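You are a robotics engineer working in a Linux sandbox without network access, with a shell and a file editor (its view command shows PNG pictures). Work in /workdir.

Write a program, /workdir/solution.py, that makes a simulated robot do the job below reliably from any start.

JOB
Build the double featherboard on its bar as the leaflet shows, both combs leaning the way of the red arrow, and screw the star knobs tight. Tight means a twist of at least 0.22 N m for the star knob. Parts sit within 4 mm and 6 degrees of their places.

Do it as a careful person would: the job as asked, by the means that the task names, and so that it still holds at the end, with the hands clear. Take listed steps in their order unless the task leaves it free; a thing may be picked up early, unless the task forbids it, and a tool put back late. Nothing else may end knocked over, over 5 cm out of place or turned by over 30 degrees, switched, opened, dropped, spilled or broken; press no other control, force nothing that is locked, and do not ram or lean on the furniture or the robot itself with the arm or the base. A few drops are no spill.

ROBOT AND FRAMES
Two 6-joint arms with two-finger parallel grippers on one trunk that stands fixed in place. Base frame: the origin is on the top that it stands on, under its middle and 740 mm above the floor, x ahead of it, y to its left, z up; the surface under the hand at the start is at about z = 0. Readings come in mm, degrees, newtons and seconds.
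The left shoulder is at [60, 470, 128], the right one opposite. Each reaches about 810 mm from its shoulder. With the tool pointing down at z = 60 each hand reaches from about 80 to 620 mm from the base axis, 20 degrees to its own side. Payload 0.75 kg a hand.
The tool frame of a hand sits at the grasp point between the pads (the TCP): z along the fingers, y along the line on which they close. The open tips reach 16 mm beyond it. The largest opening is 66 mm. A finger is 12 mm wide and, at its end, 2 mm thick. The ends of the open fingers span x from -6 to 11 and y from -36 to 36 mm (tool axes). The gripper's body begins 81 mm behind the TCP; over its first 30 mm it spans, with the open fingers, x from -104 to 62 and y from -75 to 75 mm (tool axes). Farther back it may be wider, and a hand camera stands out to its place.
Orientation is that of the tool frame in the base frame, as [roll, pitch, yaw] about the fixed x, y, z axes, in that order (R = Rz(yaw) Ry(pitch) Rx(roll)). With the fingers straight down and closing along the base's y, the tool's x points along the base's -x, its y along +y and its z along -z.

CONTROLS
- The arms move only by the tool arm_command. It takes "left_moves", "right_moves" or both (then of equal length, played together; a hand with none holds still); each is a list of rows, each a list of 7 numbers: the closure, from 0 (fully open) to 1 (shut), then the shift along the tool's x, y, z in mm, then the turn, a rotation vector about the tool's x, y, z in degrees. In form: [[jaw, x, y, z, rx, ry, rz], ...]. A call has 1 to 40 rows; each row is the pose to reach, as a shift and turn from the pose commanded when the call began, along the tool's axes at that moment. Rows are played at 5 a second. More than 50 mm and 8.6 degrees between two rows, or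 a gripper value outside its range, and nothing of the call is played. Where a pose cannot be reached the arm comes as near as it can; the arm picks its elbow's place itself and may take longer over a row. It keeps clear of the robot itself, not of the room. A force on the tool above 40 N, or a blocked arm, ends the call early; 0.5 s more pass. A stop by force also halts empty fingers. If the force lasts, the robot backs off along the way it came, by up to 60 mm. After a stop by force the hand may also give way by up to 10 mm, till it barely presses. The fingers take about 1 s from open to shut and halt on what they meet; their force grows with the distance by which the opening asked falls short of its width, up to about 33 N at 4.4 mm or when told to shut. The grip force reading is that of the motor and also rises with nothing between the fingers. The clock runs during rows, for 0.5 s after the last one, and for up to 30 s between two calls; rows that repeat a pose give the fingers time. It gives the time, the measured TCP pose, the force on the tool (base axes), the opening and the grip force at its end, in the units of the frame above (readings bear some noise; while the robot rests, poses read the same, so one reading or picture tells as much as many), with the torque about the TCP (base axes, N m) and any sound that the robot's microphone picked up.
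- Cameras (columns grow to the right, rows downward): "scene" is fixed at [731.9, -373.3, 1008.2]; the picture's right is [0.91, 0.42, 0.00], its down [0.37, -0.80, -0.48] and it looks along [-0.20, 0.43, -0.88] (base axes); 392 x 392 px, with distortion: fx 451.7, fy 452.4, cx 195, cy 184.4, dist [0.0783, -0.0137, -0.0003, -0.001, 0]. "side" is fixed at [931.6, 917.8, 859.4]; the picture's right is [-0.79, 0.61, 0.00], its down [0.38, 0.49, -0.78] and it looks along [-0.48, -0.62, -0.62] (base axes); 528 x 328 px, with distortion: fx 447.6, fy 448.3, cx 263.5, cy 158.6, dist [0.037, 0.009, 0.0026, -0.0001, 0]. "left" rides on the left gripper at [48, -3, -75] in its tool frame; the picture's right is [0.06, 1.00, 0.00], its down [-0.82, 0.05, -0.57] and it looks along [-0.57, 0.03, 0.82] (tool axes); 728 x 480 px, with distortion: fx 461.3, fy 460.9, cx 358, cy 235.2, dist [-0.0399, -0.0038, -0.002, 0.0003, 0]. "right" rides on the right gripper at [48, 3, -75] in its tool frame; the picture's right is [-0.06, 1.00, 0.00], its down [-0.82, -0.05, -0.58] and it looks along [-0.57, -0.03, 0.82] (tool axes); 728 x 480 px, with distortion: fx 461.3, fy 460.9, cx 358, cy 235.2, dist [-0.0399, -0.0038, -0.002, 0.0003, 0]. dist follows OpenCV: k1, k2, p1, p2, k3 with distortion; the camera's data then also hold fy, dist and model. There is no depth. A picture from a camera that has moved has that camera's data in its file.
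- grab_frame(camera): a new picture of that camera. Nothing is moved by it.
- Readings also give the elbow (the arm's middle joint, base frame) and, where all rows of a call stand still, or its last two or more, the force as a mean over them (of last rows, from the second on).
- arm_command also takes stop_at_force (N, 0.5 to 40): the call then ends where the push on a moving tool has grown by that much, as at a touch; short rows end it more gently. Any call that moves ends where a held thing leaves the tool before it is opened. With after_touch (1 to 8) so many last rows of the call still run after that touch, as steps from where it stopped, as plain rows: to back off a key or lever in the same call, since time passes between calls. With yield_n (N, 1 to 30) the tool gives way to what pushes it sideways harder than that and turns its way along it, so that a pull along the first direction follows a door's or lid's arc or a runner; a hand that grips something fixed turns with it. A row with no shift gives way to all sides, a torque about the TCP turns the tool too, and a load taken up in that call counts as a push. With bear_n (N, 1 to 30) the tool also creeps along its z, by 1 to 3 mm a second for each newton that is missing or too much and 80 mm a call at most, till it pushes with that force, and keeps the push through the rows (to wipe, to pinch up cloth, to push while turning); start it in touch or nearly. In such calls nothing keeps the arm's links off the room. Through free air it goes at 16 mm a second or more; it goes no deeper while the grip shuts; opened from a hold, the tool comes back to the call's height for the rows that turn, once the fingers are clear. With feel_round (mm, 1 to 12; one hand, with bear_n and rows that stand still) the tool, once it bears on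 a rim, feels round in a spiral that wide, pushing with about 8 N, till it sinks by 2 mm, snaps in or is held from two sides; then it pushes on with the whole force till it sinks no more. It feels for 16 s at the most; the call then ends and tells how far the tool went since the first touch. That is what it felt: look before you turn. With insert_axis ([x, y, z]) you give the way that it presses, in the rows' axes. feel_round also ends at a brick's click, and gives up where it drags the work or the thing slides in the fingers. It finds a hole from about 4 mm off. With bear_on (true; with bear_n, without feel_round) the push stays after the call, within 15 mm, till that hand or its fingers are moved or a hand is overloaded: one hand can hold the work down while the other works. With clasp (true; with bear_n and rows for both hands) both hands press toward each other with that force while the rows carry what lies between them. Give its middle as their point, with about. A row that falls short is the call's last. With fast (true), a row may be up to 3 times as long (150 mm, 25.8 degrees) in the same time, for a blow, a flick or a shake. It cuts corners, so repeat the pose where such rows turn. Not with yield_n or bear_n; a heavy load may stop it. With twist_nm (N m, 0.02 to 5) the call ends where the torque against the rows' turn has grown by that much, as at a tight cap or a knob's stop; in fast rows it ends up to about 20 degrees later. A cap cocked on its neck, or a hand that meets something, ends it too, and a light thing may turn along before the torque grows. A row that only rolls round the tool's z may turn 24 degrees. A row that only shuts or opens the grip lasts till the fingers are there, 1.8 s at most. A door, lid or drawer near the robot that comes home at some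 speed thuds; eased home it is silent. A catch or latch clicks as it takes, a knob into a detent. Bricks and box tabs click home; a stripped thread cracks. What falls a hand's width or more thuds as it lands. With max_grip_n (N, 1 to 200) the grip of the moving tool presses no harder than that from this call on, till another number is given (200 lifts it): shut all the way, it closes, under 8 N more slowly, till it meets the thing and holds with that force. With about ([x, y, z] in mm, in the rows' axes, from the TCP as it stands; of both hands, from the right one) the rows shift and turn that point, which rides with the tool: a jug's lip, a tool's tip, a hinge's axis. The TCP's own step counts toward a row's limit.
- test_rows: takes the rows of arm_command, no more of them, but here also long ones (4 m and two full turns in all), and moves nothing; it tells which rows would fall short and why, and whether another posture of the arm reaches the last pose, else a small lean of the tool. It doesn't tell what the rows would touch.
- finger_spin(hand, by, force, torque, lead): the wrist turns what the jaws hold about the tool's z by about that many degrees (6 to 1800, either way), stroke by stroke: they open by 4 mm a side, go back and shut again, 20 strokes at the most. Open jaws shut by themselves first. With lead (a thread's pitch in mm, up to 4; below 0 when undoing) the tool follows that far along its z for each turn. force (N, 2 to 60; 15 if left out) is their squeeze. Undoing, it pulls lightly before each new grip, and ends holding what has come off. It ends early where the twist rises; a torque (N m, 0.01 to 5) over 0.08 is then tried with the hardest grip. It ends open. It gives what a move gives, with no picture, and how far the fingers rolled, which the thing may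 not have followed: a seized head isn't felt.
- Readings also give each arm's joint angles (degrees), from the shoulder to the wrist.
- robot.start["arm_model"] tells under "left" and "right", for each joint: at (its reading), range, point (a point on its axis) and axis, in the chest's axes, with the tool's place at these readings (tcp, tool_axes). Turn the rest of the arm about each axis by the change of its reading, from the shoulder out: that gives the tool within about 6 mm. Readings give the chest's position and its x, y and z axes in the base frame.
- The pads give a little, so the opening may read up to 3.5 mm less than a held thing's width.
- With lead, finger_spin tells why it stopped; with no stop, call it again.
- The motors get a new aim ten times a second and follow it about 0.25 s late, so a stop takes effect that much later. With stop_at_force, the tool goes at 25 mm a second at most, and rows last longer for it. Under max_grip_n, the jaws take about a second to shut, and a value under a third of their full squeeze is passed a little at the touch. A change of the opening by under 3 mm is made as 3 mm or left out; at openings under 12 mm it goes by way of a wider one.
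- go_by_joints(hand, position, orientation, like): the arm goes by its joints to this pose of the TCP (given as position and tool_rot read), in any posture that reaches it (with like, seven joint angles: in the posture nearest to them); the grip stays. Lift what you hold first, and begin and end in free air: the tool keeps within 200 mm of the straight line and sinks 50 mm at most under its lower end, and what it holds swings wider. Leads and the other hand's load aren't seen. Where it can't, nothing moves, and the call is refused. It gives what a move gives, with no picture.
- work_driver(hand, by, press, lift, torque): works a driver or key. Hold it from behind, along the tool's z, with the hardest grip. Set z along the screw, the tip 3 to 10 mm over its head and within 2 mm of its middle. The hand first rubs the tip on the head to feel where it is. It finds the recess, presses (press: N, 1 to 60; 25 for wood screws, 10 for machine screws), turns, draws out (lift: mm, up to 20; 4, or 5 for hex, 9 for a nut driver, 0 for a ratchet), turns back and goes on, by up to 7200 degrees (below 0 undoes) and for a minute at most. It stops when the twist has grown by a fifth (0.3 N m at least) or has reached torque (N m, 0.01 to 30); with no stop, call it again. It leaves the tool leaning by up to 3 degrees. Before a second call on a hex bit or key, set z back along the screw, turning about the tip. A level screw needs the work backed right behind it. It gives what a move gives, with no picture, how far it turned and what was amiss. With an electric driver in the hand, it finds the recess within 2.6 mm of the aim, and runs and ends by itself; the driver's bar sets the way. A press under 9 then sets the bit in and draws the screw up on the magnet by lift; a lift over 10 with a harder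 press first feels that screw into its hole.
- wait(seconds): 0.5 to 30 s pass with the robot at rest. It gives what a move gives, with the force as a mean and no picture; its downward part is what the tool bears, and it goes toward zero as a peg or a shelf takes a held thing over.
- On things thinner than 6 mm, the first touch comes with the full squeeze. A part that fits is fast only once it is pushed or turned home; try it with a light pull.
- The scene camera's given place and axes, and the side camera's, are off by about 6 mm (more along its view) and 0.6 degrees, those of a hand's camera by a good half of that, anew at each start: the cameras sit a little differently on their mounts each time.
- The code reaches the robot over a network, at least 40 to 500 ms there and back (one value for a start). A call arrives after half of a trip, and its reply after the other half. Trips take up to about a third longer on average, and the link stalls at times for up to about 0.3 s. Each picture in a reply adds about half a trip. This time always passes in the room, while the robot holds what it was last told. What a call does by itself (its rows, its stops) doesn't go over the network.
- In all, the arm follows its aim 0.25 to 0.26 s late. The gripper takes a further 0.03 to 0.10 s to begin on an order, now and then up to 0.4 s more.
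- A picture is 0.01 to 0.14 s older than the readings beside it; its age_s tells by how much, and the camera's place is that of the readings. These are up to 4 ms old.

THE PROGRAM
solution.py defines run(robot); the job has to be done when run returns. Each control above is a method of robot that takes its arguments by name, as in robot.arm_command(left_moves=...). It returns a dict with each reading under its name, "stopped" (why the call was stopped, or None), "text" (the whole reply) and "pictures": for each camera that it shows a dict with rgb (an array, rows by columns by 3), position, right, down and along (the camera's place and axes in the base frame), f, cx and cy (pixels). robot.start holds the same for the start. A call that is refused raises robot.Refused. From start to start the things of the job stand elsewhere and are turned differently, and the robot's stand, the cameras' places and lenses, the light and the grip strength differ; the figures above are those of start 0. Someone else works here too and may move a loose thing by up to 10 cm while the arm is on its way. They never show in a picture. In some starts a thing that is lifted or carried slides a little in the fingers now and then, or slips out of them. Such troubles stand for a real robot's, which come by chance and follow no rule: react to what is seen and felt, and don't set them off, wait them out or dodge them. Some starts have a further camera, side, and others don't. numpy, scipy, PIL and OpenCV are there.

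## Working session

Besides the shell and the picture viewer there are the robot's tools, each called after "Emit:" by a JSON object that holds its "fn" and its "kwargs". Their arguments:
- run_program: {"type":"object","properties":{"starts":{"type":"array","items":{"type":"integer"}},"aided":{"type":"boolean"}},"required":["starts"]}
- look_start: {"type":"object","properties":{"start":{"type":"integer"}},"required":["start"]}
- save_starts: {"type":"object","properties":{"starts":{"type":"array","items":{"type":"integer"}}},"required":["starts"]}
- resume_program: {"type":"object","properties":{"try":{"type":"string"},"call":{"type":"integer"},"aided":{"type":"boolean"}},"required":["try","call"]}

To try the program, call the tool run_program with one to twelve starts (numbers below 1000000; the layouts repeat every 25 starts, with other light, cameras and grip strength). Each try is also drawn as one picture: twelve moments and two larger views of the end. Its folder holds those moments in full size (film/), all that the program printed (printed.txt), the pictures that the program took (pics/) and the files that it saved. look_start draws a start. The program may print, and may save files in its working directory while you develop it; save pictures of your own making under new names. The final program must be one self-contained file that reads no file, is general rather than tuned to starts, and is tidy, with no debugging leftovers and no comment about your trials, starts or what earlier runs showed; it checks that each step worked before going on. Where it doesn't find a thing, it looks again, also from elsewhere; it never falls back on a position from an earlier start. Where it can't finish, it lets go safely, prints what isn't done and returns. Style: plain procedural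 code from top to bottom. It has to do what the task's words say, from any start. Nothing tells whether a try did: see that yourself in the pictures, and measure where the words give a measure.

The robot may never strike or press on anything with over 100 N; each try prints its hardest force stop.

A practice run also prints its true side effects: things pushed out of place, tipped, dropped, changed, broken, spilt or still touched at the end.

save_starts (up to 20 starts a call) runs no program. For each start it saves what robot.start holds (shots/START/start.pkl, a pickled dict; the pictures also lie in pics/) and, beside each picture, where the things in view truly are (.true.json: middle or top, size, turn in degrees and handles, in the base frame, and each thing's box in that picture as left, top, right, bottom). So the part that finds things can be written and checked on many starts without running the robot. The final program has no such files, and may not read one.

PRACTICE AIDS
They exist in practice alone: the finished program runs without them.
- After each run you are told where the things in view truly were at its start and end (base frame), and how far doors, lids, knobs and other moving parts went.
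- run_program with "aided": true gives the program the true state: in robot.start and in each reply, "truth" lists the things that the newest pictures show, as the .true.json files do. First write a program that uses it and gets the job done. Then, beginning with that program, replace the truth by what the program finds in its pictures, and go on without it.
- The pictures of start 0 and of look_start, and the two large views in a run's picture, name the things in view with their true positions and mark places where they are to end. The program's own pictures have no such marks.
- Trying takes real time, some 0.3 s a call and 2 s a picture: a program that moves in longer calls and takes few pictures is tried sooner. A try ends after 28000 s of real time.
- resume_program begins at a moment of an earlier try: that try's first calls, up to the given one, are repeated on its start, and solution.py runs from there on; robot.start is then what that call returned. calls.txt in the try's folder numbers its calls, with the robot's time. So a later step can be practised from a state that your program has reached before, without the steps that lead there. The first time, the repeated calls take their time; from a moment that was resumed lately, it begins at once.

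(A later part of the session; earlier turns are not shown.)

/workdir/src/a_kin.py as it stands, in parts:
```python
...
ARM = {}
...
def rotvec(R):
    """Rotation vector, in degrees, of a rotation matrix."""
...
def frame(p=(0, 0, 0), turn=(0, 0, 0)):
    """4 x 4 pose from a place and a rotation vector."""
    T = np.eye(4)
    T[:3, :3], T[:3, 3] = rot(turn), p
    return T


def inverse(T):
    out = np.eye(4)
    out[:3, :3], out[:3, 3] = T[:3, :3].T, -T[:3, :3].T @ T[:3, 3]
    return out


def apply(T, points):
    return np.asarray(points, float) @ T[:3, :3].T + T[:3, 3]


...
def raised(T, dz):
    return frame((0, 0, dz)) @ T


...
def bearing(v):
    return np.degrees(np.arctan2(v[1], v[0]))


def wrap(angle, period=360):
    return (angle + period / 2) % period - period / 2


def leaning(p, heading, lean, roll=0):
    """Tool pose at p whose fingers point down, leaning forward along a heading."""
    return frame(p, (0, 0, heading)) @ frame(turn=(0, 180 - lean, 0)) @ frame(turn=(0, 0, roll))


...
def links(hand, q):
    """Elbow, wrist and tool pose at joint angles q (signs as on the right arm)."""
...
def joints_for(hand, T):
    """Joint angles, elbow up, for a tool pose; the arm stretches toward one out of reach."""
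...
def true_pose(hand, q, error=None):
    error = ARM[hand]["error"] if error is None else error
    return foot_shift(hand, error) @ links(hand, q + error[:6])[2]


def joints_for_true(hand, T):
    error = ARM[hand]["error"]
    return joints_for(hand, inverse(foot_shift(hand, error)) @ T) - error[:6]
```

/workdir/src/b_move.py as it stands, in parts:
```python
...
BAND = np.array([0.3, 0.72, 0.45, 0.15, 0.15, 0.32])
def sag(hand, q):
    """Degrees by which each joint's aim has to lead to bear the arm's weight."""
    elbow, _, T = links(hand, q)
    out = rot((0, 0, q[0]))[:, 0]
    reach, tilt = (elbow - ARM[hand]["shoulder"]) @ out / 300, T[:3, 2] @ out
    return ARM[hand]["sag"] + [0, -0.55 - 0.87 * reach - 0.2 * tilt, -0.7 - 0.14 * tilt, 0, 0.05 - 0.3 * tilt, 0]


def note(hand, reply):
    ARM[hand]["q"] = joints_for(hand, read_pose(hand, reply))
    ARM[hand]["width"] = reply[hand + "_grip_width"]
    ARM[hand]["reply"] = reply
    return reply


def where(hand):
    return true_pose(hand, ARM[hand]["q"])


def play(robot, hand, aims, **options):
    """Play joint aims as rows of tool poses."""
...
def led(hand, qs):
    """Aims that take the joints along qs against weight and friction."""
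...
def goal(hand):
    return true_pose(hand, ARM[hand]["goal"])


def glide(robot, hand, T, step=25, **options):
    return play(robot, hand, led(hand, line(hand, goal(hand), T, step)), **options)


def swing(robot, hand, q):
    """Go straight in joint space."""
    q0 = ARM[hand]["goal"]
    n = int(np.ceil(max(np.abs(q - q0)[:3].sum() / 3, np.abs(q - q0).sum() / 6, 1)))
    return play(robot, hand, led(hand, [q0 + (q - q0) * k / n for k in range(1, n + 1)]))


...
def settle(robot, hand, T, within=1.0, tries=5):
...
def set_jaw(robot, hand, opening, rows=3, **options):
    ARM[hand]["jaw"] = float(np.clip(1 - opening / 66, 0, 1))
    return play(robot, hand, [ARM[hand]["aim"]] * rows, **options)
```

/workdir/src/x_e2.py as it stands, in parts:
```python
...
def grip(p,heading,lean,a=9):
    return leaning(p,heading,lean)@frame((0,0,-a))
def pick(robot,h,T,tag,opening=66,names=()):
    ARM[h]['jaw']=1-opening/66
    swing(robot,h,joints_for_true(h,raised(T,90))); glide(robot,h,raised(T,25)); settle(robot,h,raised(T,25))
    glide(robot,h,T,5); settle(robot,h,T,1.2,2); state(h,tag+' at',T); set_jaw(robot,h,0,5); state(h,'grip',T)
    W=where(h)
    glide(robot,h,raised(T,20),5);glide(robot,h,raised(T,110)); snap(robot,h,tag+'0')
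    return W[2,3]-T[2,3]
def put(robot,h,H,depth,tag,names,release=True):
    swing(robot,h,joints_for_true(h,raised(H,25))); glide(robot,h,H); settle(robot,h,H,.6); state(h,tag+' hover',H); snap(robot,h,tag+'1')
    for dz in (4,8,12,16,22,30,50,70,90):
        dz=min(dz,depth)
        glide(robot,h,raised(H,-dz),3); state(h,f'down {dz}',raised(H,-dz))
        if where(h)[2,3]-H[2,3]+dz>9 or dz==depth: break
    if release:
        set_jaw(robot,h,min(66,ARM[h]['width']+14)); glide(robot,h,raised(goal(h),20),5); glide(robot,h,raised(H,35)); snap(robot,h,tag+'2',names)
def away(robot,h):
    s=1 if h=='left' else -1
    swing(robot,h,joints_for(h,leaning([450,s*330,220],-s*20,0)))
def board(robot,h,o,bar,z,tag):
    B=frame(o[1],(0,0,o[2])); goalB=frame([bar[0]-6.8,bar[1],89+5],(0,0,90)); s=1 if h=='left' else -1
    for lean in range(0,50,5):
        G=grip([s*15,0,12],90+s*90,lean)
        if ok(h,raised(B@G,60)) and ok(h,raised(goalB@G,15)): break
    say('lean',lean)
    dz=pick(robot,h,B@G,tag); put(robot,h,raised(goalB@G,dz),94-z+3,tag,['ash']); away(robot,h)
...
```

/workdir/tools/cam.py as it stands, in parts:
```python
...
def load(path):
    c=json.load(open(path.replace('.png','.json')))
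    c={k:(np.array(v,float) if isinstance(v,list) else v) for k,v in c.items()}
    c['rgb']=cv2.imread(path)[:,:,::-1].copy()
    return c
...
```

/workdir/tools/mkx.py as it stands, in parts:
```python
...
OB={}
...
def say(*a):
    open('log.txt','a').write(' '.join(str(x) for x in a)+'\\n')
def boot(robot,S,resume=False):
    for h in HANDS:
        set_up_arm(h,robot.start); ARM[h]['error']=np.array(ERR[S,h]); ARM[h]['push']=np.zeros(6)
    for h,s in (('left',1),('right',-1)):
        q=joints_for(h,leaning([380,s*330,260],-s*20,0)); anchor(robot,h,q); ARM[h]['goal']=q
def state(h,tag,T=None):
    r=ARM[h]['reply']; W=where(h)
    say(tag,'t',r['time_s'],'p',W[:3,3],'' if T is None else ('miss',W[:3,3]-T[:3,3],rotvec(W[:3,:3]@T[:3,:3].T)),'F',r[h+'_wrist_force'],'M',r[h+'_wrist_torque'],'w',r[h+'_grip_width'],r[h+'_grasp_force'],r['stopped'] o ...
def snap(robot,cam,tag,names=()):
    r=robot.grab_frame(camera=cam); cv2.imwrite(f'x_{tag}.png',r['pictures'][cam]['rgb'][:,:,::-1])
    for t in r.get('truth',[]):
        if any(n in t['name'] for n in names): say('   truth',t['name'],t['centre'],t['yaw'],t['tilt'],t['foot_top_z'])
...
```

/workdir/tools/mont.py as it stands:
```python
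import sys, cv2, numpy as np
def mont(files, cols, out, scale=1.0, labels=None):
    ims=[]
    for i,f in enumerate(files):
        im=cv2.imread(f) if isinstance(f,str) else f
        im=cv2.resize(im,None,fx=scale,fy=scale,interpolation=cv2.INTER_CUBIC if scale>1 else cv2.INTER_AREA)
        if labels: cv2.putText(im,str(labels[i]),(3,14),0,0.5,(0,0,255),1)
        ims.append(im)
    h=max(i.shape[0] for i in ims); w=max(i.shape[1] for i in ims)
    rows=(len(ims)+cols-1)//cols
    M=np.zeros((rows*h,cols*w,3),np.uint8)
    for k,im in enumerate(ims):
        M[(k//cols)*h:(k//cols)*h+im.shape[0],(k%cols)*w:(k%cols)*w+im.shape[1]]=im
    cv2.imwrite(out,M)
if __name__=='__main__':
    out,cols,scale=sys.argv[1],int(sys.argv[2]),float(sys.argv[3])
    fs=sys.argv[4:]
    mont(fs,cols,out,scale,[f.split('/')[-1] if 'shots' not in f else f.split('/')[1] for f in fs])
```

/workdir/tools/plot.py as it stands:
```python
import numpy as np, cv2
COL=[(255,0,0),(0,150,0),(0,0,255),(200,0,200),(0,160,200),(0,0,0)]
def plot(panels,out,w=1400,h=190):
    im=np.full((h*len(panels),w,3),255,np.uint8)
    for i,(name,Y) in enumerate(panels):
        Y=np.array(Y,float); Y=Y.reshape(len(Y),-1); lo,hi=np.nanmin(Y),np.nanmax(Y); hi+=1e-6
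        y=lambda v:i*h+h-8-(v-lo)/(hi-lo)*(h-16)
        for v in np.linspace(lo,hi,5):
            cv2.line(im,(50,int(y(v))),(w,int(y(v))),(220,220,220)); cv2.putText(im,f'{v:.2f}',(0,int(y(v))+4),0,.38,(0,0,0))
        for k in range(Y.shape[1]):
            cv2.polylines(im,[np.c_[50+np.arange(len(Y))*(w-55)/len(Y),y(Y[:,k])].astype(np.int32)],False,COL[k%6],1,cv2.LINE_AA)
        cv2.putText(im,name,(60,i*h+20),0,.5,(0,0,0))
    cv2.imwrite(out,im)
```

```bash
cd /workdir/runs/015_start0; grep -v "^down\|^grip\|at t" log.txt | sed "s/array//g; s/'miss', //; s/, (\[[^]]*\]))//; s/ p \[[^]]*\]//; s/M \[[^]]*\]//" | cut -c1-260 | grep -v "washer\|372.0, -232\|^$" | head -90; cat printed.txt | tail
```

```text
lean 5
a hover (0, 2.5) t 53.6 (([-0.27,  2.91,  3.19]) F [-1.7, 2.8, -1.4]  w 57.0 33.5 
felt t 75.9 (([  1.08,  -2.76, -64.84]) F [0.6, 1.9, 0.7]  w 57.0 32.6 
     
still t 77.6 (([  0.98,  -2.86, -65.24]) F [-0.3, 2.5, 1.2]  w 57.0 32.3 
up t 81.9 (([-2.43, -4.98, 11.81]) F [-4.1, 4.0, -1.6]  w 57.0 32.3 
   truth ash featherboard [445.0, 43.0, 117.0] 90.0 2 [105.0, 128.0]
a hover (0, -2.5) t 98.3 (([-0.59, -2.16,  1.45]) F [-1.4, 1.4, -2.1]  w 57.0 32.8 
felt t 111.0 (([  0.19,  -2.52, -70.09]) F [0.5, -0.4, 0.6]  w 57.0 32.8 
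     
up t 115.6 (([-0.81, -2.44, 14.22]) F [-3.8, 4.0, -2.1]  w 57.0 31.9 
   truth ash featherboard [448.0, 45.0, 118.0] 90.0 1 [109.0, 128.0]
a hover (3, 0) t 126.4 (([2.93, 0.49, 0.97]) F [-1.6, 1.3, -1.2]  w 57.0 32.3 
felt t 143.2 (([  0.38,  -2.76, -64.95]) F [0.1, 2.3, 0.4]  w 57.0 32.8 
     
up t 147.3 (([-3.93, -4.85,  9.02]) F [-3.4, 3.9, -2.4]  w 57.0 32.7 
   truth ash featherboard [444.0, 42.0, 116.0] 89.0 1 [105.0, 127.0]
a hover (-3, 3) t 155.2 (([-2.47,  3.34, -0.22]) F [4.1, -3.3, -0.4]  w 57.0 32.5 
felt t 178.1 (([ -3.68,  -1.9 , -69.68]) F [3.1, -0.2, 0.3]  w 57.0 32.4 
     
up t 182.3 (([-9.65, -4.26,  6.88]) F [-1.7, 1.5, -2.4]  w 57.0 33.0 
   truth ash featherboard [438.0, 44.0, 111.0] 90.0 2 [99.0, 122.0]
a hover (0, 0) t 199.0 (([ 0.13,  1.61, -0.54]) F [0.9, -0.6, -0.1]  w 57.0 32.4 
felt t 215.9 (([ -2.03,  -2.96, -66.85]) F [0.1, 0.7, -0.3]  w 57.0 33.1 
     
up t 222.2 (([-4.55, -3.45, 27.78]) F [-4.3, 3.2, -1.0]  w 66.1 0.0 
   truth ash featherboard [447.0, 45.0, 28.0] 90.0 0 [19.0, 37.0]
lean 0
b hover (0, 2.5) t 263.1 (([ 0.59,  2.61, -0.51]) F [0.5, -1.2, -0.5]  w 27.0 33.7 
felt t 281.0 (([-6.57,  1.08, -5.38]) F [5.0, -3.8, 8.8]  w 27.0 32.9 
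     1.0]]
still t 282.7 (([-7.17,  1.08, -5.49]) F [4.5, -3.0, 8.5]  w 27.0 32.9 
up t 284.7 (([-13.07,   1.9 ,   8.93]) F [-1.7, 3.3, -1.0]  w 27.0 32.7 
   truth walnut spacer [500.0, -175.0, 18.0] 175.0 0 [9.0, 27.0]
   truth walnut spacer [442.0, 92.0, 113.0] 73.0 1 [104.0, 122.0]
b hover (0, -2.5) t 289.7 (([ 0.36, -2.47, -0.22]) F [2.0, -2.9, 0.3]  w 27.0 33.0 
felt t 306.1 (([  3.16,  -1.04, -57.84]) F [-1.2, 0.8, 0.5]  w 26.6 33.4 stopped in row 3 (left hand): it sank and bears again, or is held from two sides; the commanded pose is now the measured one
     topped in row 3 (left hand): it sank and bears again, or is held from two sides; the commanded pose is now the measured one
up t 310.0 (([ 2.26, -0.39, 17.93]) F [-4.8, 3.2, -1.4]  w 26.6 32.8 
   truth walnut spacer [500.0, -175.0, 18.0] 175.0 0 [9.0, 27.0]
   truth walnut spacer [458.0, 88.0, 123.0] 67.0 4 [113.0, 133.0]
b hover (3, 0) t 317.8 (([3.28, 0.48, 0.35]) F [0.2, 0.2, -1.2]  w 26.6 33.3 
felt t 335.8 (([-2.76, -0.6 , -7.13]) F [1.9, -1.4, 6.9]  w 26.2 33.4 
     1.0]]
up t 337.7 (([-5.93,  3.98,  6.91]) F [-3.9, 3.7, -1.9]  w 26.2 32.8 
   truth walnut spacer [500.0, -175.0, 18.0] 175.0 0 [9.0, 27.0]
   truth walnut spacer [449.0, 95.0, 114.0] 64.0 7 [103.0, 125.0]
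b hover (-3, 3) t 354.2 (([-3.72,  3.6 , -2.79]) F [-0.2, 1.1, -1.9]  w 26.2 33.2 
felt t 371.9 (([-2.54,  0.7 , -8.37]) F [0.9, 1.9, 10.7]  w 25.8 32.6 
     1.0]]
up t 373.8 (([-9.99, -4.26,  6.36]) F [-3.6, 3.4, -1.6]  w 25.8 33.1 
   truth walnut spacer [500.0, -175.0, 18.0] 175.0 0 [9.0, 27.0]
   truth walnut spacer [445.0, 86.0, 113.0] 61.0 2 [104.0, 123.0]
b hover (0, 0) t 387.4 (([-0.53,  0.47, -0.68]) F [0.3, -1.7, -0.7]  w 25.8 32.7 
felt t 408.8 (([  1.66,  -1.84, -61.61]) F [2.1, -1.9, 6.2]  w 26.2 33.2 
     1.0]]
up t 415.8 (([ 0.74, -0.08, 24.55]) F [-1.9, 2.4, 0.3]  w 40.3 0.1 
   truth walnut spacer [500.0, -175.0, 18.0] 175.0 0 [9.0, 27.0]
   truth walnut spacer [456.0, 89.0, 46.0] 60.0 0 [37.0, 55.0]
lean 15
c hover (0, 2.5) t 467.4 (([-1.22,  1.48, -2.88]) F [-1.1, -0.1, -1.4]  w 26.6 33.5 
felt t 485.3 (([ 6.22,  4.32, -6.27]) F [-5.2, -7.2, 7.9]  w 26.2 33.2 
     1.0]]
still t 486.9 (([ 6.13,  5.02, -6.48]) F [-3.8, -6.3, 7.1]  w 26.2 33.5 
up t 488.8 (([1.35, 6.36, 0.58]) F [-3.9, -5.2, -0.4]  w 26.2 33.0 
   truth walnut spacer [456.0, 6.0, 111.0] -172.0 6 [100.0, 122.0]
   truth walnut spacer [456.0, 89.0, 46.0] 60.0 0 [37.0, 55.0]
c hover (0, -2.5) t 496.6 (([-0.32, -1.79, -0.18]) F [-0.8, 0.1, 0.1]  w 26.2 33.1 
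felt t 518.9 (([ -1.51,  -0.67, -57.53]) F [2.3, 3.8, 2.4]  w 26.2 33.3 
     1.0]]
up t 522.8 (([-3.12, -4.73,  3.8 ]) F [-3.6, -4.1, -2.1]  w 26.2 32.4 
   truth walnut spacer [451.0, -6.0, 108.0] -174.0 3 [98.0, 118.0]
   truth walnut spacer [454.0, 88.0, 46.0] 59.0 0 [37.0, 55.0]
c hover (3, 0) t 527.9 (([ 3.05,  0.2 , -0.08]) F [-1.0, -2.7, -1.1]  w 26.2 33.1 
felt t 545.8 (([ 5.83, -2.8 , -7.26]) F [-2.8, -3.0, 8.1]  w 26.2 33.3 
     1.0]]
up t 547.6 (([ 4.77, -5.85, -2.07]) F [-3.9, -3.3, -1.9]  w 26.2 33.3 
   truth walnut spacer [459.0, -6.0, 105.0] -174.0 3 [95.0, 115.0]
   truth walnut spacer [454.0, 88.0, 46.0] 59.0 0 [37.0, 55.0]
c hover (-3, 3) t 564.1 (([-3.41,  1.88, -2.99]) F [-0.7, -1.3, -1.2]  w 26.2 32.8 
felt t 582.0 (([ 3.53,  7.91, -6.99]) F [-3.1, -3.5, 7.9]  w 26.2 33.1 
     1.0]]
up t 583.9 (([ 0.05,  9.83, -0.34]) F [-3.3, -4.8, -2.4]  w 26.2 33.1 
   truth walnut spacer [454.0, 9.0, 108.0] -175.0 4 [98.0, 118.0]
   truth walnut spacer [454.0, 88.0, 46.0] 59.0 0 [37.0, 55.0]
c hover (0, 0) t 600.4 (([ 0.68,  0.8 , -0.7 ]) F [1.6, 2.9, 0.1]  w 26.2 33.5 
felt t 622.3 (([ -1.87,  -0.19, -59.14]) F [8.5, 8.2, 6.4]  w 26.2 32.5 
     1.0]]
up t 628.5 (([-4.77, -3.02, 20.17]) F [-3.7, -2.7, -0.9]  w 40.3 0.1 
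   truth walnut spacer [454.0, -1.0, 46.0] 178.0 0 [37.0, 55.0]
```

```bash
cd /workdir
cat >> src/b_move.py <<'E'


def nudge(robot, hand, change, rows=2):
    """Turn single joints by a little; the others stay held by their friction."""
    arm = ARM[hand]
    push = np.where(change == 0, arm["push"], 0.8 * np.sign(change))
    first = arm["aim"] + (push - arm["push"]) * BAND
    arm["push"] = push
    reply = play(robot, hand, [first + change * k / rows for k in range(1, rows + 1)])
    arm["goal"] = arm["q"]
    return reply


def rates(hand, point):
    """Millimetres that a point of the tool goes for a degree of each joint."""
    q = ARM[hand]["q"]
    here = apply(true_pose(hand, q), point)
    return np.array([apply(true_pose(hand, q + 0.01 * e), point) - here for e in np.eye(6)]).T / 0.01


def trim(robot, hand, point, target, within=0.3, height=1.0, tries=6):
    """Bring a point of the tool to a target: sideways by the wrist, upward by the shoulder."""
    for k in range(tries + 1):
        miss = target - apply(where(hand), point)
        if k == tries or (np.linalg.norm(miss[:2]) < within and abs(miss[2]) < height):
            return miss
        J, change = rates(hand, point), np.zeros(6)
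        change[[1, 3, 4]] = np.linalg.solve(J[:, [1, 3, 4]], miss)
        change[np.linalg.norm(J * change, axis=0) < [0, 0.7 * height, 0, 0.6 * within, 0.6 * within, 0]] = 0
        nudge(robot, hand, 0.9 * change)
E
python3 - <<'E'
s=open('src/x_e2.py').read()
s=s[:s.index('def put(')]+s[s.index('def away'):s.index('def board')]
s+='''
def knob(robot,h,o,stud,lean,tag):
    p=np.array(o[1])+[0,0,16]; sh=ARM[h]['shoulder']
    hd=bearing(p-sh); hd+=wrap(o[2]+90-hd,36)
    side=1 if abs(wrap(hd+90-o[2],72))<1 else -1
    G=grip([0,side*1.65,16],0,lean,5)
    K=frame(o[1],(0,0,hd)); dz=pick(robot,h,K@G,tag,56)
    G=raised(G,dz); pt=inverse(G)[:3,3]
    hd=bearing(stud-sh); top=np.array([*stud[:2],89.])
    H=frame(top+[0,0,5],(0,0,hd+36))@G
    swing(robot,h,joints_for_true(h,raised(H,25))); glide(robot,h,H); settle(robot,h,H,2,3); state(h,'hover',H)
    for z in (4,2,0,-2,-4,-6):
        m=trim(robot,h,pt,top+[0,0,z],tries=3); say('trim',z,ARM[h]['reply']['time_s'],-m+[0,0,z],ARM[h]['reply'][h+'_wrist_force'])
        if z==4: snap(robot,h,tag+'1',['knob'])
        if m[2]<-1.5: break
    snap(robot,h,tag+'2',['knob'])
    z=apply(where(h),pt)[2]
    def arc(a0,a1,z):
        n=int(np.ceil(abs(a1-a0)/7)); return [joints_for_true(h,frame([*top[:2],z],(0,0,hd+a))@G) for a in np.linspace(a0,a1,n+1)[1:]]
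    for k in range(22):
        for a in ((36,0),(0,-36)):
            play(robot,h,led(h,arc(*a,z-3)))
        r=ARM[h]['reply']; W=where(h); f=apply(W,pt); 
        say('stroke',k,r['time_s'],f-top,'yaw',round(wrap(bearing((W@inverse(G))[:3,0])-hd),1),r[h+'_wrist_force'],r[h+'_wrist_torque'],r[h+'_grip_width'],r['stopped'] or '')
        if k<4 or k%3==0: snap(robot,h,tag+f'h{k:02d}',['knob'])
        z=f[2]
        set_jaw(robot,h,50,2)
        if k<2: snap(robot,h,tag+f'o{k:02d}',['knob'])
        play(robot,h,led(h,arc(-36,36,z))); m=trim(robot,h,pt,np.array([*top[:2],z]),.7,1.5,3); set_jaw(robot,h,0,3)
    set_jaw(robot,h,60); glide(robot,h,raised(goal(h),50)); snap(robot,h,tag+'i',['knob']); away(robot,h)
def run(robot):
    S=0; boot(robot,S)
    O=OB[S]; bar=np.array(O[8][1]); sl=bar+[0,45,0]; sr=bar-[0,45,0]
    knob(robot,'left',O[6],sl,15,'g')
'''
open('src/x_e5.py','w').write(s)
E
python3 tools/mkx.py src/x_e5.py
```

```text
(no output)
```

Emit:
{"fn": "run_program", "kwargs": {"starts": [0], "aided": true}}

```text
start 0: the program ran to its end; ended at 356 s after 222 calls; force stops 0; side effects: none; picture: runs/016_start0/film.png
truly, at the start (base frame, mm): ash featherboard middle [372.0, -232.0, 18.0], turned 2.0 degrees; ash featherboard middle [445.0, 324.0, 18.0], turned -75.0 degrees; walnut spacer middle [500.0, -175.0, 18.0], turned 175.0 degrees; thick brass washer middle [530.0, -215.0, 21.0], turned 90.0 degrees; walnut spacer middle [525.0, 230.0, 18.0], turned 90.0 degrees; thick brass washer middle [530.0, 305.0, 21.0], turned 90.0 degrees; star knob middle [583.0, 146.0, 20.0], turned 35.0 degrees; star knob middle [640.0, 219.0, 20.0], turned 154.0 degrees; mitre slot bar middle [455.0, 45.0, 49.0], turned 90.0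 degrees; featherboard leaflet middle [185.0, 130.0, 133.0], turned 88.0 degrees; featherboard kit board middle [500.0, 45.0, 12.0], turned 90.0 degrees
truly, at the end (base frame, mm): ash featherboard middle [373.0, -232.0, 18.0], turned 2.0 degrees; ash featherboard middle [445.0, 324.0, 18.0], turned -76.0 degrees; walnut spacer middle [500.0, -175.0, 18.0], turned 175.0 degrees; thick brass washer middle [530.0, -215.0, 21.0], turned 90.0 degrees; walnut spacer middle [525.0, 230.0, 18.0], turned 90.0 degrees; thick brass washer middle [530.0, 305.0, 21.0], turned 90.0 degrees; star knob middle [455.0, 88.0, 88.0], turned -95.0 degrees; star knob middle [640.0, 218.0, 20.0], turned 154.0 degrees; mitre slot bar middle [455.0, 45.0, 49.0], turned 90.0 degrees; featherboard leaflet middle [185.0, 130.0, 133.0], turned 88.0 degrees; featherboard kit board middle [500.0, 45.0, 12.0], turned 90.0 degrees
```

```bash
cd /workdir/runs/016_start0; cat log.txt | sed "s/array//g; s/'miss', //" | cut -c1-200 | grep -v "640.0, 21"; python3 ../../tools/mont.py ../../view/m.png 3 0.6 x_g0.png x_g1.png x_g2.png x_go01.png x_gh21.png x_gi.png
```

```text
g at t 23.9 p [581.07 144.26  30.83] (([0.31, 0.59, 1.  ]), ([ 0.05, -0.04, -0.07])) F [-1.7, 1.2, -0.3] M [0.0, -0.01, -0.01] w 55.9 0.1 
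grip t 26.0 p [580.97 143.87  31.22] (([0.21, 0.2 , 1.39]), ([-0.04, -0.01, -0.09])) F [-1.4, 1.2, 0.4] M [-0.02, -0.06, 0.0] w 35.7 33.2 
hover t 39.2 p [454.68  87.84 117.19] (([ 1.11, -0.49,  0.97]), ([-0.23, -0.12,  0.12])) F [-1.6, 0.8, -0.9] M [-0.04, -0.02, -0.02] w 35.7 32.9 
trim 4 42.4 [0.01 1.11 3.29] [-0.4, 0.2, -0.9]
   truth star knob [456.0, 92.0, 104.0] 47.0 1 [93.0, 115.0]
trim 2 45.9 [ 0.05  0.89 -0.24] [1.0, 0.5, -1.4]
trim 0 49.1 [-1.23  0.45  0.83] [-1.6, 2.1, -0.4]
trim -2 52.3 [-0.42 -0.07 -3.47] [-1.9, 1.2, 0.9]
trim -4 55.6 [ 0.36 -0.26 -3.94] [-0.4, 0.4, -0.5]
trim -6 58.8 [-0.44  0.13 -6.48] [-1.0, 1.1, 1.2]
   truth star knob [456.0, 91.0, 94.0] 47.0 0 [83.0, 105.0]
stroke 0 62.9 [ 0.85 -0.41 -6.82] yaw -35.8 [-2.6, 1.5, -1.0] [0.07, -0.12, 0.04] 35.7 
   truth star knob [456.0, 90.0, 94.0] -24.0 0 [83.0, 105.0]
   truth star knob [456.0, 90.0, 94.0] -24.0 0 [83.0, 105.0]
stroke 1 76.4 [ 0.63  0.29 -8.13] yaw -35.7 [-3.3, 3.1, -0.6] [-0.03, -0.01, 0.05] 35.3 
   truth star knob [455.0, 88.0, 93.0] -95.0 0 [82.0, 104.0]
   truth star knob [455.0, 88.0, 93.0] -95.0 0 [82.0, 104.0]
stroke 2 90.0 [ 0.64 -0.51 -7.52] yaw -35.8 [-3.3, 2.3, 1.1] [0.13, -0.03, 0.07] 35.3 
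   truth star knob [454.0, 89.0, 93.0] -167.0 0 [82.0, 104.0]
stroke 3 103.0 [ 0.85 -0.72 -7.01] yaw -35.7 [-3.2, 1.1, -0.5] [0.07, -0.11, 0.08] 35.3 
   truth star knob [455.0, 91.0, 93.0] 121.0 0 [82.0, 104.0]
stroke 4 113.8 [ 0.57 -0.79 -6.9 ] yaw -35.7 [-3.5, 3.3, 1.6] [-0.03, 0.03, 0.08] 35.3 
stroke 5 127.3 [ 0.98 -0.79 -6.3 ] yaw -35.8 [-2.8, 2.2, 0.4] [0.0, 0.05, 0.04] 35.3 
stroke 6 140.5 [ 0.68 -0.72 -6.09] yaw -35.6 [-2.7, 1.9, -0.5] [0.05, 0.04, 0.09] 35.3 
   truth star knob [455.0, 88.0, 92.0] -94.0 0 [81.0, 103.0]
stroke 7 153.6 [ 0.6   0.08 -6.75] yaw -35.9 [-4.4, 2.6, 1.4] [-0.12, 0.02, 0.06] 35.3 
stroke 8 166.9 [ 0.81 -0.28 -6.28] yaw -35.7 [-2.5, 2.7, 0.4] [-0.11, -0.01, 0.03] 35.3 
stroke 9 180.1 [ 0.67  0.25 -6.4 ] yaw -35.6 [-5.0, 3.2, 0.9] [-0.07, 0.07, 0.09] 35.3 
   truth star knob [456.0, 90.0, 91.0] 51.0 0 [80.0, 102.0]
stroke 10 193.5 [ 0.97 -0.25 -7.  ] yaw -35.6 [-4.4, 4.4, 1.4] [-0.01, 0.02, 0.06] 35.3 
stroke 11 204.5 [ 0.77 -0.56 -5.8 ] yaw -35.7 [-4.9, 4.4, 1.0] [-0.06, 0.05, 0.1] 35.3 
stroke 12 217.6 [ 0.8   0.62 -6.54] yaw -35.5 [-3.0, 4.2, -0.5] [-0.11, 0.03, 0.06] 35.3 
   truth star knob [455.0, 89.0, 91.0] -166.0 0 [80.0, 102.0]
stroke 13 231.2 [ 1.14  0.8  -7.72] yaw -35.6 [-3.7, 4.1, -1.4] [-0.15, 0.02, 0.05] 35.3 
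stroke 14 244.8 [ 1.17 -1.06 -6.6 ] yaw -35.7 [-3.5, 3.5, 1.6] [-0.04, 0.05, 0.09] 35.3 
stroke 15 258.1 [ 1.44 -0.76 -6.52] yaw -35.6 [-4.2, 2.8, 1.2] [-0.05, -0.01, 0.09] 35.3 
   truth star knob [457.0, 89.0, 90.0] -23.0 0 [79.0, 101.0]
stroke 16 271.6 [ 1.34 -0.89 -6.52] yaw -35.8 [-3.4, 4.2, -0.3] [-0.04, -0.02, 0.07] 35.3 
stroke 17 285.0 [ 0.87 -1.4  -7.1 ] yaw -35.8 [-2.2, 1.7, -0.6] [-0.04, -0.08, 0.1] 35.7 
stroke 18 296.8 [ 1.48  0.23 -7.3 ] yaw -35.6 [-4.0, 2.1, 0.2] [-0.05, -0.03, 0.05] 35.3 
   truth star knob [456.0, 90.0, 89.0] 122.0 1 [78.0, 101.0]
stroke 19 310.2 [ 1.34  0.09 -7.27] yaw -35.4 [-4.0, 4.6, 0.5] [-0.05, 0.04, 0.06] 35.3 
stroke 20 323.5 [ 1.31 -0.89 -6.29] yaw -35.9 [-4.9, 4.2, 2.5] [-0.01, 0.06, 0.06] 35.3 
stroke 21 337.1 [ 1.24 -0.66 -5.93] yaw -35.8 [-3.8, 2.8, 0.5] [-0.02, 0.1, 0.04] 35.3 
   truth star knob [456.0, 88.0, 88.0] -95.0 0 [77.0, 100.0]
   truth star knob [455.0, 88.0, 88.0] -95.0 0 [77.0, 99.0]
```

View /workdir/view/m.png

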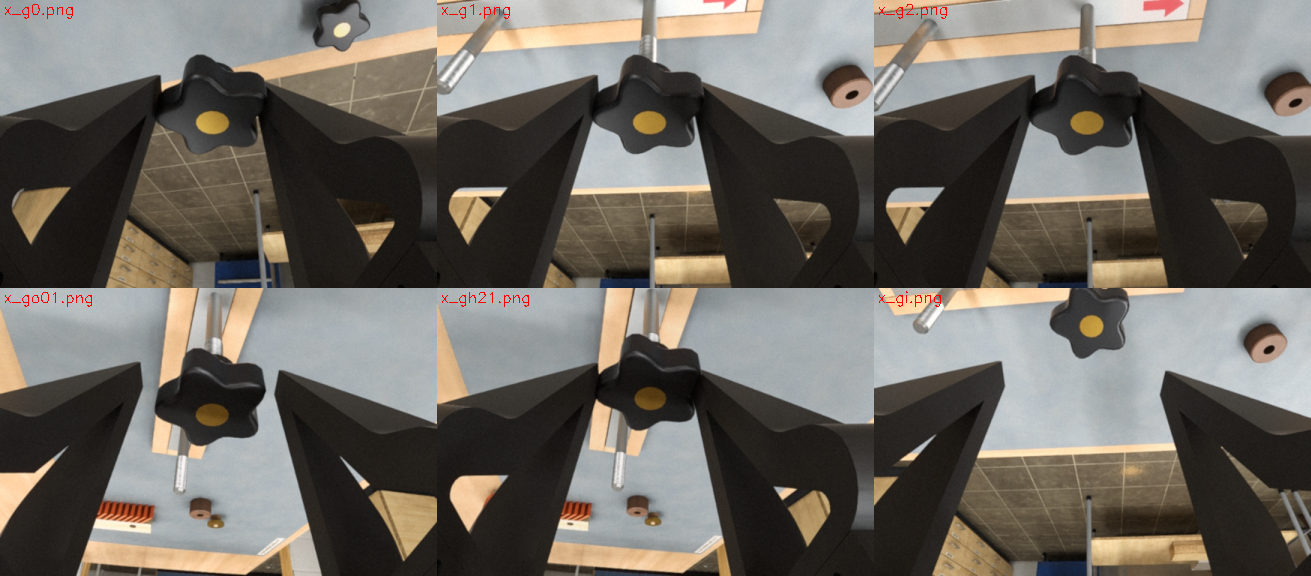

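```bash
cd /workdir; cat > src/x_e6.py <<'E'
def run(robot):
    S=1; boot(robot,S); log=[]
    for h,p in (('left',[500,130,140]),('right',[500,-40,140])):
        T=leaning(p,bearing(p-ARM[h]['shoulder']),25)
        swing(robot,h,joints_for_true(h,T)); settle(robot,h,T,1,3)
        for j,step,n in ((0,.05,12),(1,.1,14),(2,.1,10),(3,.05,12),(4,.05,12)):
            a0=ARM[h]['aim'].copy(); tr=[]
            for k in list(range(n))+list(range(n,-n,-1))+list(range(-n,1)):
                a=a0.copy(); a[j]+=k*step
                r=play(robot,h,[a]); tr.append((k*step,*(ARM[h]['q']-a0+sag(h,a0)),*where(h)[:3,3]-T[:3,3]))
            log.append((h,j,np.array(tr))); settle(robot,h,T,1,1)
        swing(robot,h,joints_for(h,leaning([380,330*np.sign(ARM[h]['shoulder'][1]),260],0,0)))
    pickle.dump(log,open('log.pkl','wb'))
E
python3 tools/mkx.py src/x_e6.py
```

```text
(no output)
```

Emit:
{"fn": "run_program", "kwargs": {"starts": [1], "aided": true}}

```text
start 1: the program ran to its end; ended at 534 s after 512 calls; force stops 0; side effects: none; picture: runs/017_start1/film.png
truly, at the start (base frame, mm): ash featherboard middle [456.0, -215.0, 18.0], turned 79.0 degrees; ash featherboard middle [419.0, 342.0, 18.0], turned -114.0 degrees; walnut spacer middle [537.0, -209.0, 18.0], turned 75.0 degrees; thick brass washer middle [580.0, -215.0, 21.0], turned 90.0 degrees; walnut spacer middle [523.0, 286.0, 18.0], turned -174.0 degrees; thick brass washer middle [580.0, 305.0, 21.0], turned 90.0 degrees; star knob middle [640.0, 53.0, 20.0], turned 93.0 degrees; star knob middle [639.0, 167.0, 20.0], turned -44.0 degrees; featherboard leaflet middle [209.0, -16.0, 133.0], turned 95.0 degrees; mitre slot bar middle [505.0, 45.0, 49.0], turned 90.0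 degrees; featherboard kit board middle [550.0, 45.0, 12.0], turned 90.0 degrees
truly, at the end (base frame, mm): ash featherboard middle [456.0, -215.0, 18.0], turned 79.0 degrees; ash featherboard middle [419.0, 342.0, 18.0], turned -114.0 degrees; walnut spacer middle [537.0, -209.0, 18.0], turned 75.0 degrees; thick brass washer middle [580.0, -215.0, 21.0], turned 90.0 degrees; walnut spacer middle [523.0, 286.0, 18.0], turned -174.0 degrees; thick brass washer middle [580.0, 305.0, 21.0], turned 90.0 degrees; star knob middle [640.0, 53.0, 20.0], turned 93.0 degrees; star knob middle [639.0, 167.0, 20.0], turned -44.0 degrees; mitre slot bar middle [505.0, 45.0, 49.0], turned 90.0 degrees; featherboard leaflet middle [209.0, -16.0, 133.0], turned 95.0 degrees; featherboard kit board middle [550.0, 45.0, 12.0], turned 90.0 degrees
```

```bash
cd /workdir; python3 - <<'E'
import sys,pickle; sys.path.insert(0,'tools')
from plot import *
log=pickle.load(open('runs/017_start1/log.pkl','rb'))
plot([(f'{h} j{j} aim,q',np.c_[t[:,0],t[:,1+j]]) for h,j,t in log],'view/p1.png',w=700,h=130)
plot([(f'{h} j{j} xyz',t[:,7:]) for h,j,t in log],'view/p2.png',w=700,h=130)
cv2.imwrite('view/p.png',np.hstack([cv2.imread('view/p1.png'),cv2.imread('view/p2.png')]))
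E
```

```text
(no output)
```

View /workdir/view/p.png

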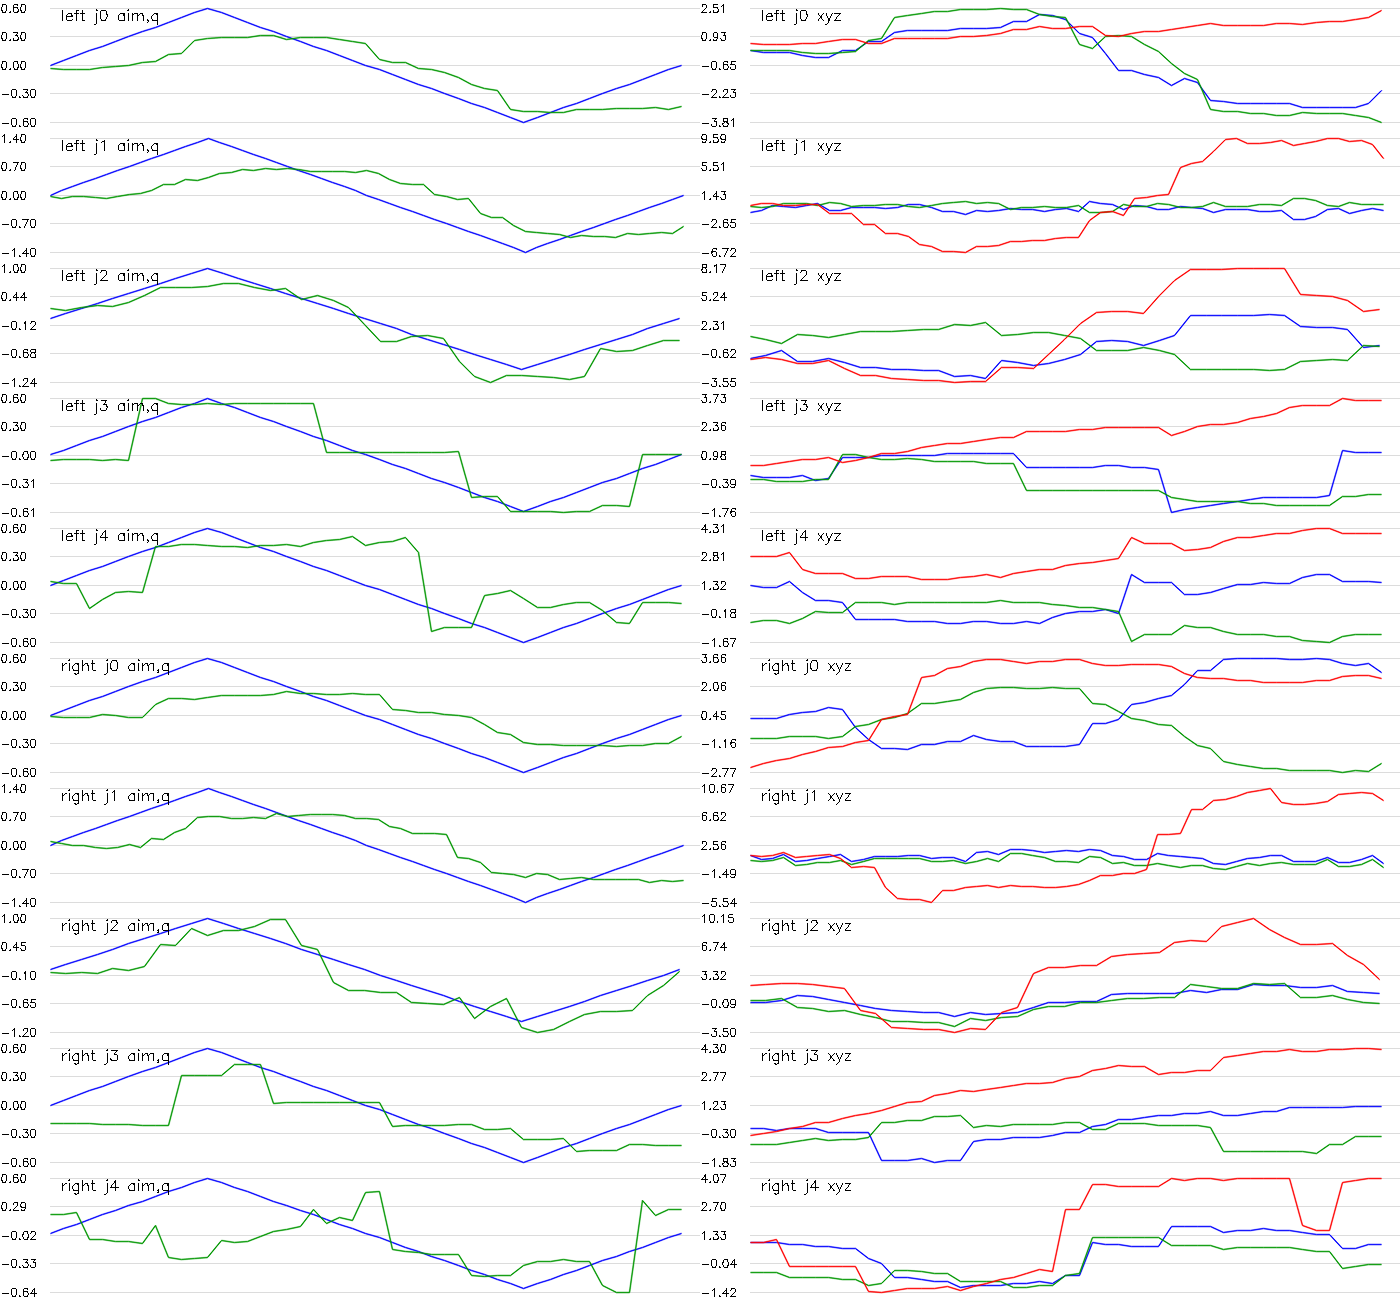

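```bash
cd /workdir; python3 - <<'E'
import sys,pickle,numpy as np
np.set_printoptions(precision=2,suppress=True,linewidth=200)
log=pickle.load(open('runs/017_start1/log.pkl','rb'))
for i in (9,3):
    h,j,t=log[i]; print(h,j)
    last=None
    for r in t:
        if last is None or np.abs(r[1:7]-last[1:7]).max()>.1: print(r)
        last=r
E
```

```text
right 4
[ 0.    0.    0.09 -0.27 -0.16  0.2   0.11  0.98 -0.5   0.99]
[ 0.15 -0.01  0.04  0.06 -0.15 -0.07  0.1   0.88 -0.7  -0.21]
[ 0.4  -0.    0.07 -0.02 -0.15  0.08  0.11  0.68 -0.8  -0.21]
[ 0.45  0.01 -0.09  0.48 -0.16 -0.27  0.11  0.18 -1.1  -1.41]
[ 0.5  -0.   -0.11  0.51 -0.04 -0.28  0.05 -0.03 -1.   -1.42]
[ 0.55  0.04 -0.13  0.53  0.1  -0.28 -0.06 -0.73 -0.4  -1.33]
[ 0.55  0.04 -0.06  0.37  0.15 -0.07 -0.18 -0.82 -0.41 -1.23]
[ 0.2  -0.01 -0.08  0.25  0.16  0.26 -0.22 -1.01 -1.22 -0.73]
[ 0.15 -0.01 -0.17  0.4   0.16  0.1  -0.22 -1.02 -1.21 -0.53]
[ 0.1  -0.01 -0.13  0.29  0.16  0.17 -0.22 -0.92 -1.11 -0.33]
[ 0.    0.01 -0.16 -0.15  0.15  0.44 -0.2  -0.62 -0.6   2.57]
[-0.1  -0.05 -0.1  -0.28  0.42 -0.18 -0.38  0.96  1.22  3.75]
[-0.25 -0.02 -0.15 -0.18  0.36 -0.23 -0.23  0.76  1.22  3.65]
[-0.4  -0.05 -0.2  -0.11  0.14 -0.45 -0.34  1.75  0.83  4.07]
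[-0.6  -0.04 -0.21 -0.1   0.13 -0.35 -0.33  1.46  0.63  3.97]
[-0.3  -0.04 -0.12  0.12  0.13 -0.57 -0.34  1.45  0.63  1.77]
[-0.25 -0.04 -0.15  0.23  0.13 -0.64 -0.34  1.35  0.53  1.57]
[-0.15 -0.05 -0.11 -0.41  0.12  0.35 -0.32  0.68 -0.29  3.87]
[-0.1  -0.04 -0.18 -0.28  0.12  0.19 -0.32  0.67 -0.19  3.97]
[-0.05 -0.05 -0.12 -0.4   0.12  0.25 -0.32  0.87 -0.09  4.07]
left 3
[ 0.    0.   -0.03 -0.02 -0.06 -0.02  0.05 -0.02 -0.18  0.46]
[ 0.35 -0.04 -0.03 -0.05  0.6   0.03 -0.2   0.86  0.99  0.64]
[ 0.45 -0.03 -0.03 -0.09  0.54  0.06 -0.07  0.86  0.88  0.85]
[ 0.6  -0.04 -0.07 -0.05  0.55 -0.04 -0.08  0.97  0.79  1.14]
[ 0.55 -0.04 -0.02 -0.2   0.54  0.16 -0.06  0.95  0.78  1.35]
[ 0.5  -0.04 -0.07 -0.11  0.55  0.02 -0.08  0.97  0.69  1.44]
[ 0.15 -0.04 -0.12 -0.11  0.03 -0.12 -0.14  0.4  -0.74  2.13]
[-0.4  -0.07 -0.12 -0.21 -0.45  0.48 -0.1  -1.76 -1.05  1.94]
[-0.45 -0.07 -0.16 -0.16 -0.45  0.36 -0.12 -1.65 -1.14  2.14]
[-0.55 -0.02 -0.13 -0.27 -0.6   0.43  0.02 -1.45 -1.26  2.46]
[-0.55 -0.01 -0.16 -0.21 -0.6   0.31  0.03 -1.23 -1.24  2.56]
[-0.3  -0.03 -0.13 -0.42 -0.54  0.49 -0.1  -1.05 -1.44  3.35]
[-0.15 -0.01 -0.07 -0.47 -0.    0.08 -0.08  1.2  -1.03  3.73]
```

```bash
cd /workdir; cat > src/x_e7.py <<'E'
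def run(robot):
    S=1; boot(robot,S); log=[]
    for h,p in (('right',[500,-40,140]),):
        T=leaning(p,bearing(p-ARM[h]['shoulder']),25)
        swing(robot,h,joints_for_true(h,T)); settle(robot,h,T,1,3)
        for j,step,n in ((0,.15,20),(1,.15,20),(3,.06,20),(4,.06,20),(5,.06,20)):
            tr=[]; last=0
            for k in list(range(n))+list(range(n,-1,-1)):
                row=[0.]*7; row[1+j]=(k-last)*step; last=k
                r=robot.arm_command(right_moves=[row]*5); note(h,r); q=ARM[h]['q']
                T0=links(h,q)[2]; J=np.array([np.r_[(links(h,q+.01*e)[2][:3,3]-T0[:3,3])/1000,np.radians(rotvec(links(h,q+.01*e)[2][:3,:3]@T0[:3,:3].T))] for e in np.eye(6)])/np.radians(.01)
                tr.append((k*step,*q,*J@np.r_[r[h+'_wrist_force'],r[h+'_wrist_torque']],*r[h+'_position']))
            log.append((h,j,np.array(tr)))
    pickle.dump(log,open('log.pkl','wb'))
E
python3 tools/mkx.py src/x_e7.py
```

```text
(no output)
```

Emit:
{"fn": "run_program", "kwargs": {"starts": [1], "aided": true}}

```text
start 1: the program ran to its end; ended at 375 s after 211 calls; force stops 0; side effects: none; picture: runs/018_start1/film.png
truly, at the start (base frame, mm): ash featherboard middle [456.0, -215.0, 18.0], turned 79.0 degrees; ash featherboard middle [419.0, 342.0, 18.0], turned -114.0 degrees; walnut spacer middle [537.0, -209.0, 18.0], turned 75.0 degrees; thick brass washer middle [580.0, -215.0, 21.0], turned 90.0 degrees; walnut spacer middle [523.0, 286.0, 18.0], turned -174.0 degrees; thick brass washer middle [580.0, 305.0, 21.0], turned 90.0 degrees; star knob middle [640.0, 53.0, 20.0], turned 93.0 degrees; star knob middle [639.0, 167.0, 20.0], turned -44.0 degrees; featherboard leaflet middle [209.0, -16.0, 133.0],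 turned 95.0 degrees; mitre slot bar middle [505.0, 45.0, 49.0], turned 90.0 degrees; featherboard kit board middle [550.0, 45.0, 12.0], turned 90.0 degrees
truly, at the end (base frame, mm): ash featherboard middle [456.0, -215.0, 18.0], turned 79.0 degrees; ash featherboard middle [419.0, 342.0, 18.0], turned -114.0 degrees; walnut spacer middle [537.0, -209.0, 18.0], turned 75.0 degrees; thick brass washer middle [580.0, -215.0, 21.0], turned 90.0 degrees; walnut spacer middle [523.0, 286.0, 18.0], turned -174.0 degrees; thick brass washer middle [580.0, 305.0, 21.0], turned 90.0 degrees; star knob middle [640.0, 53.0, 20.0], turned 93.0 degrees; star knob middle [639.0, 167.0, 20.0], turned -44.0 degrees; mitre slot bar middle [505.0, 45.0, 49.0], turned 90.0 degrees; featherboard kit board middle [550.0, 45.0, 12.0], turned 90.0 degrees; featherboard leaflet middle [209.0, -16.0, 133.0], turned 95.0 degrees
```

```bash
cd /workdir; python3 - <<'E'
import sys,pickle; sys.path.insert(0,'tools')
from plot import *
log=pickle.load(open('runs/018_start1/log.pkl','rb'))
plot([(f'{h} axis{j} q',t[:,1:7]-t[0,1:7]) for h,j,t in log],'view/p1.png',w=520,h=220)
plot([(f'tau 0-2',t[:,7:10]) for h,j,t in log],'view/p2.png',w=520,h=220)
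plot([(f'tau 3-5',t[:,10:13]) for h,j,t in log],'view/p3.png',w=520,h=220)
cv2.imwrite('view/p.png',np.hstack([cv2.imread(f'view/p{i}.png') for i in (1,2,3)]))
E
```

```text
(no output)
```

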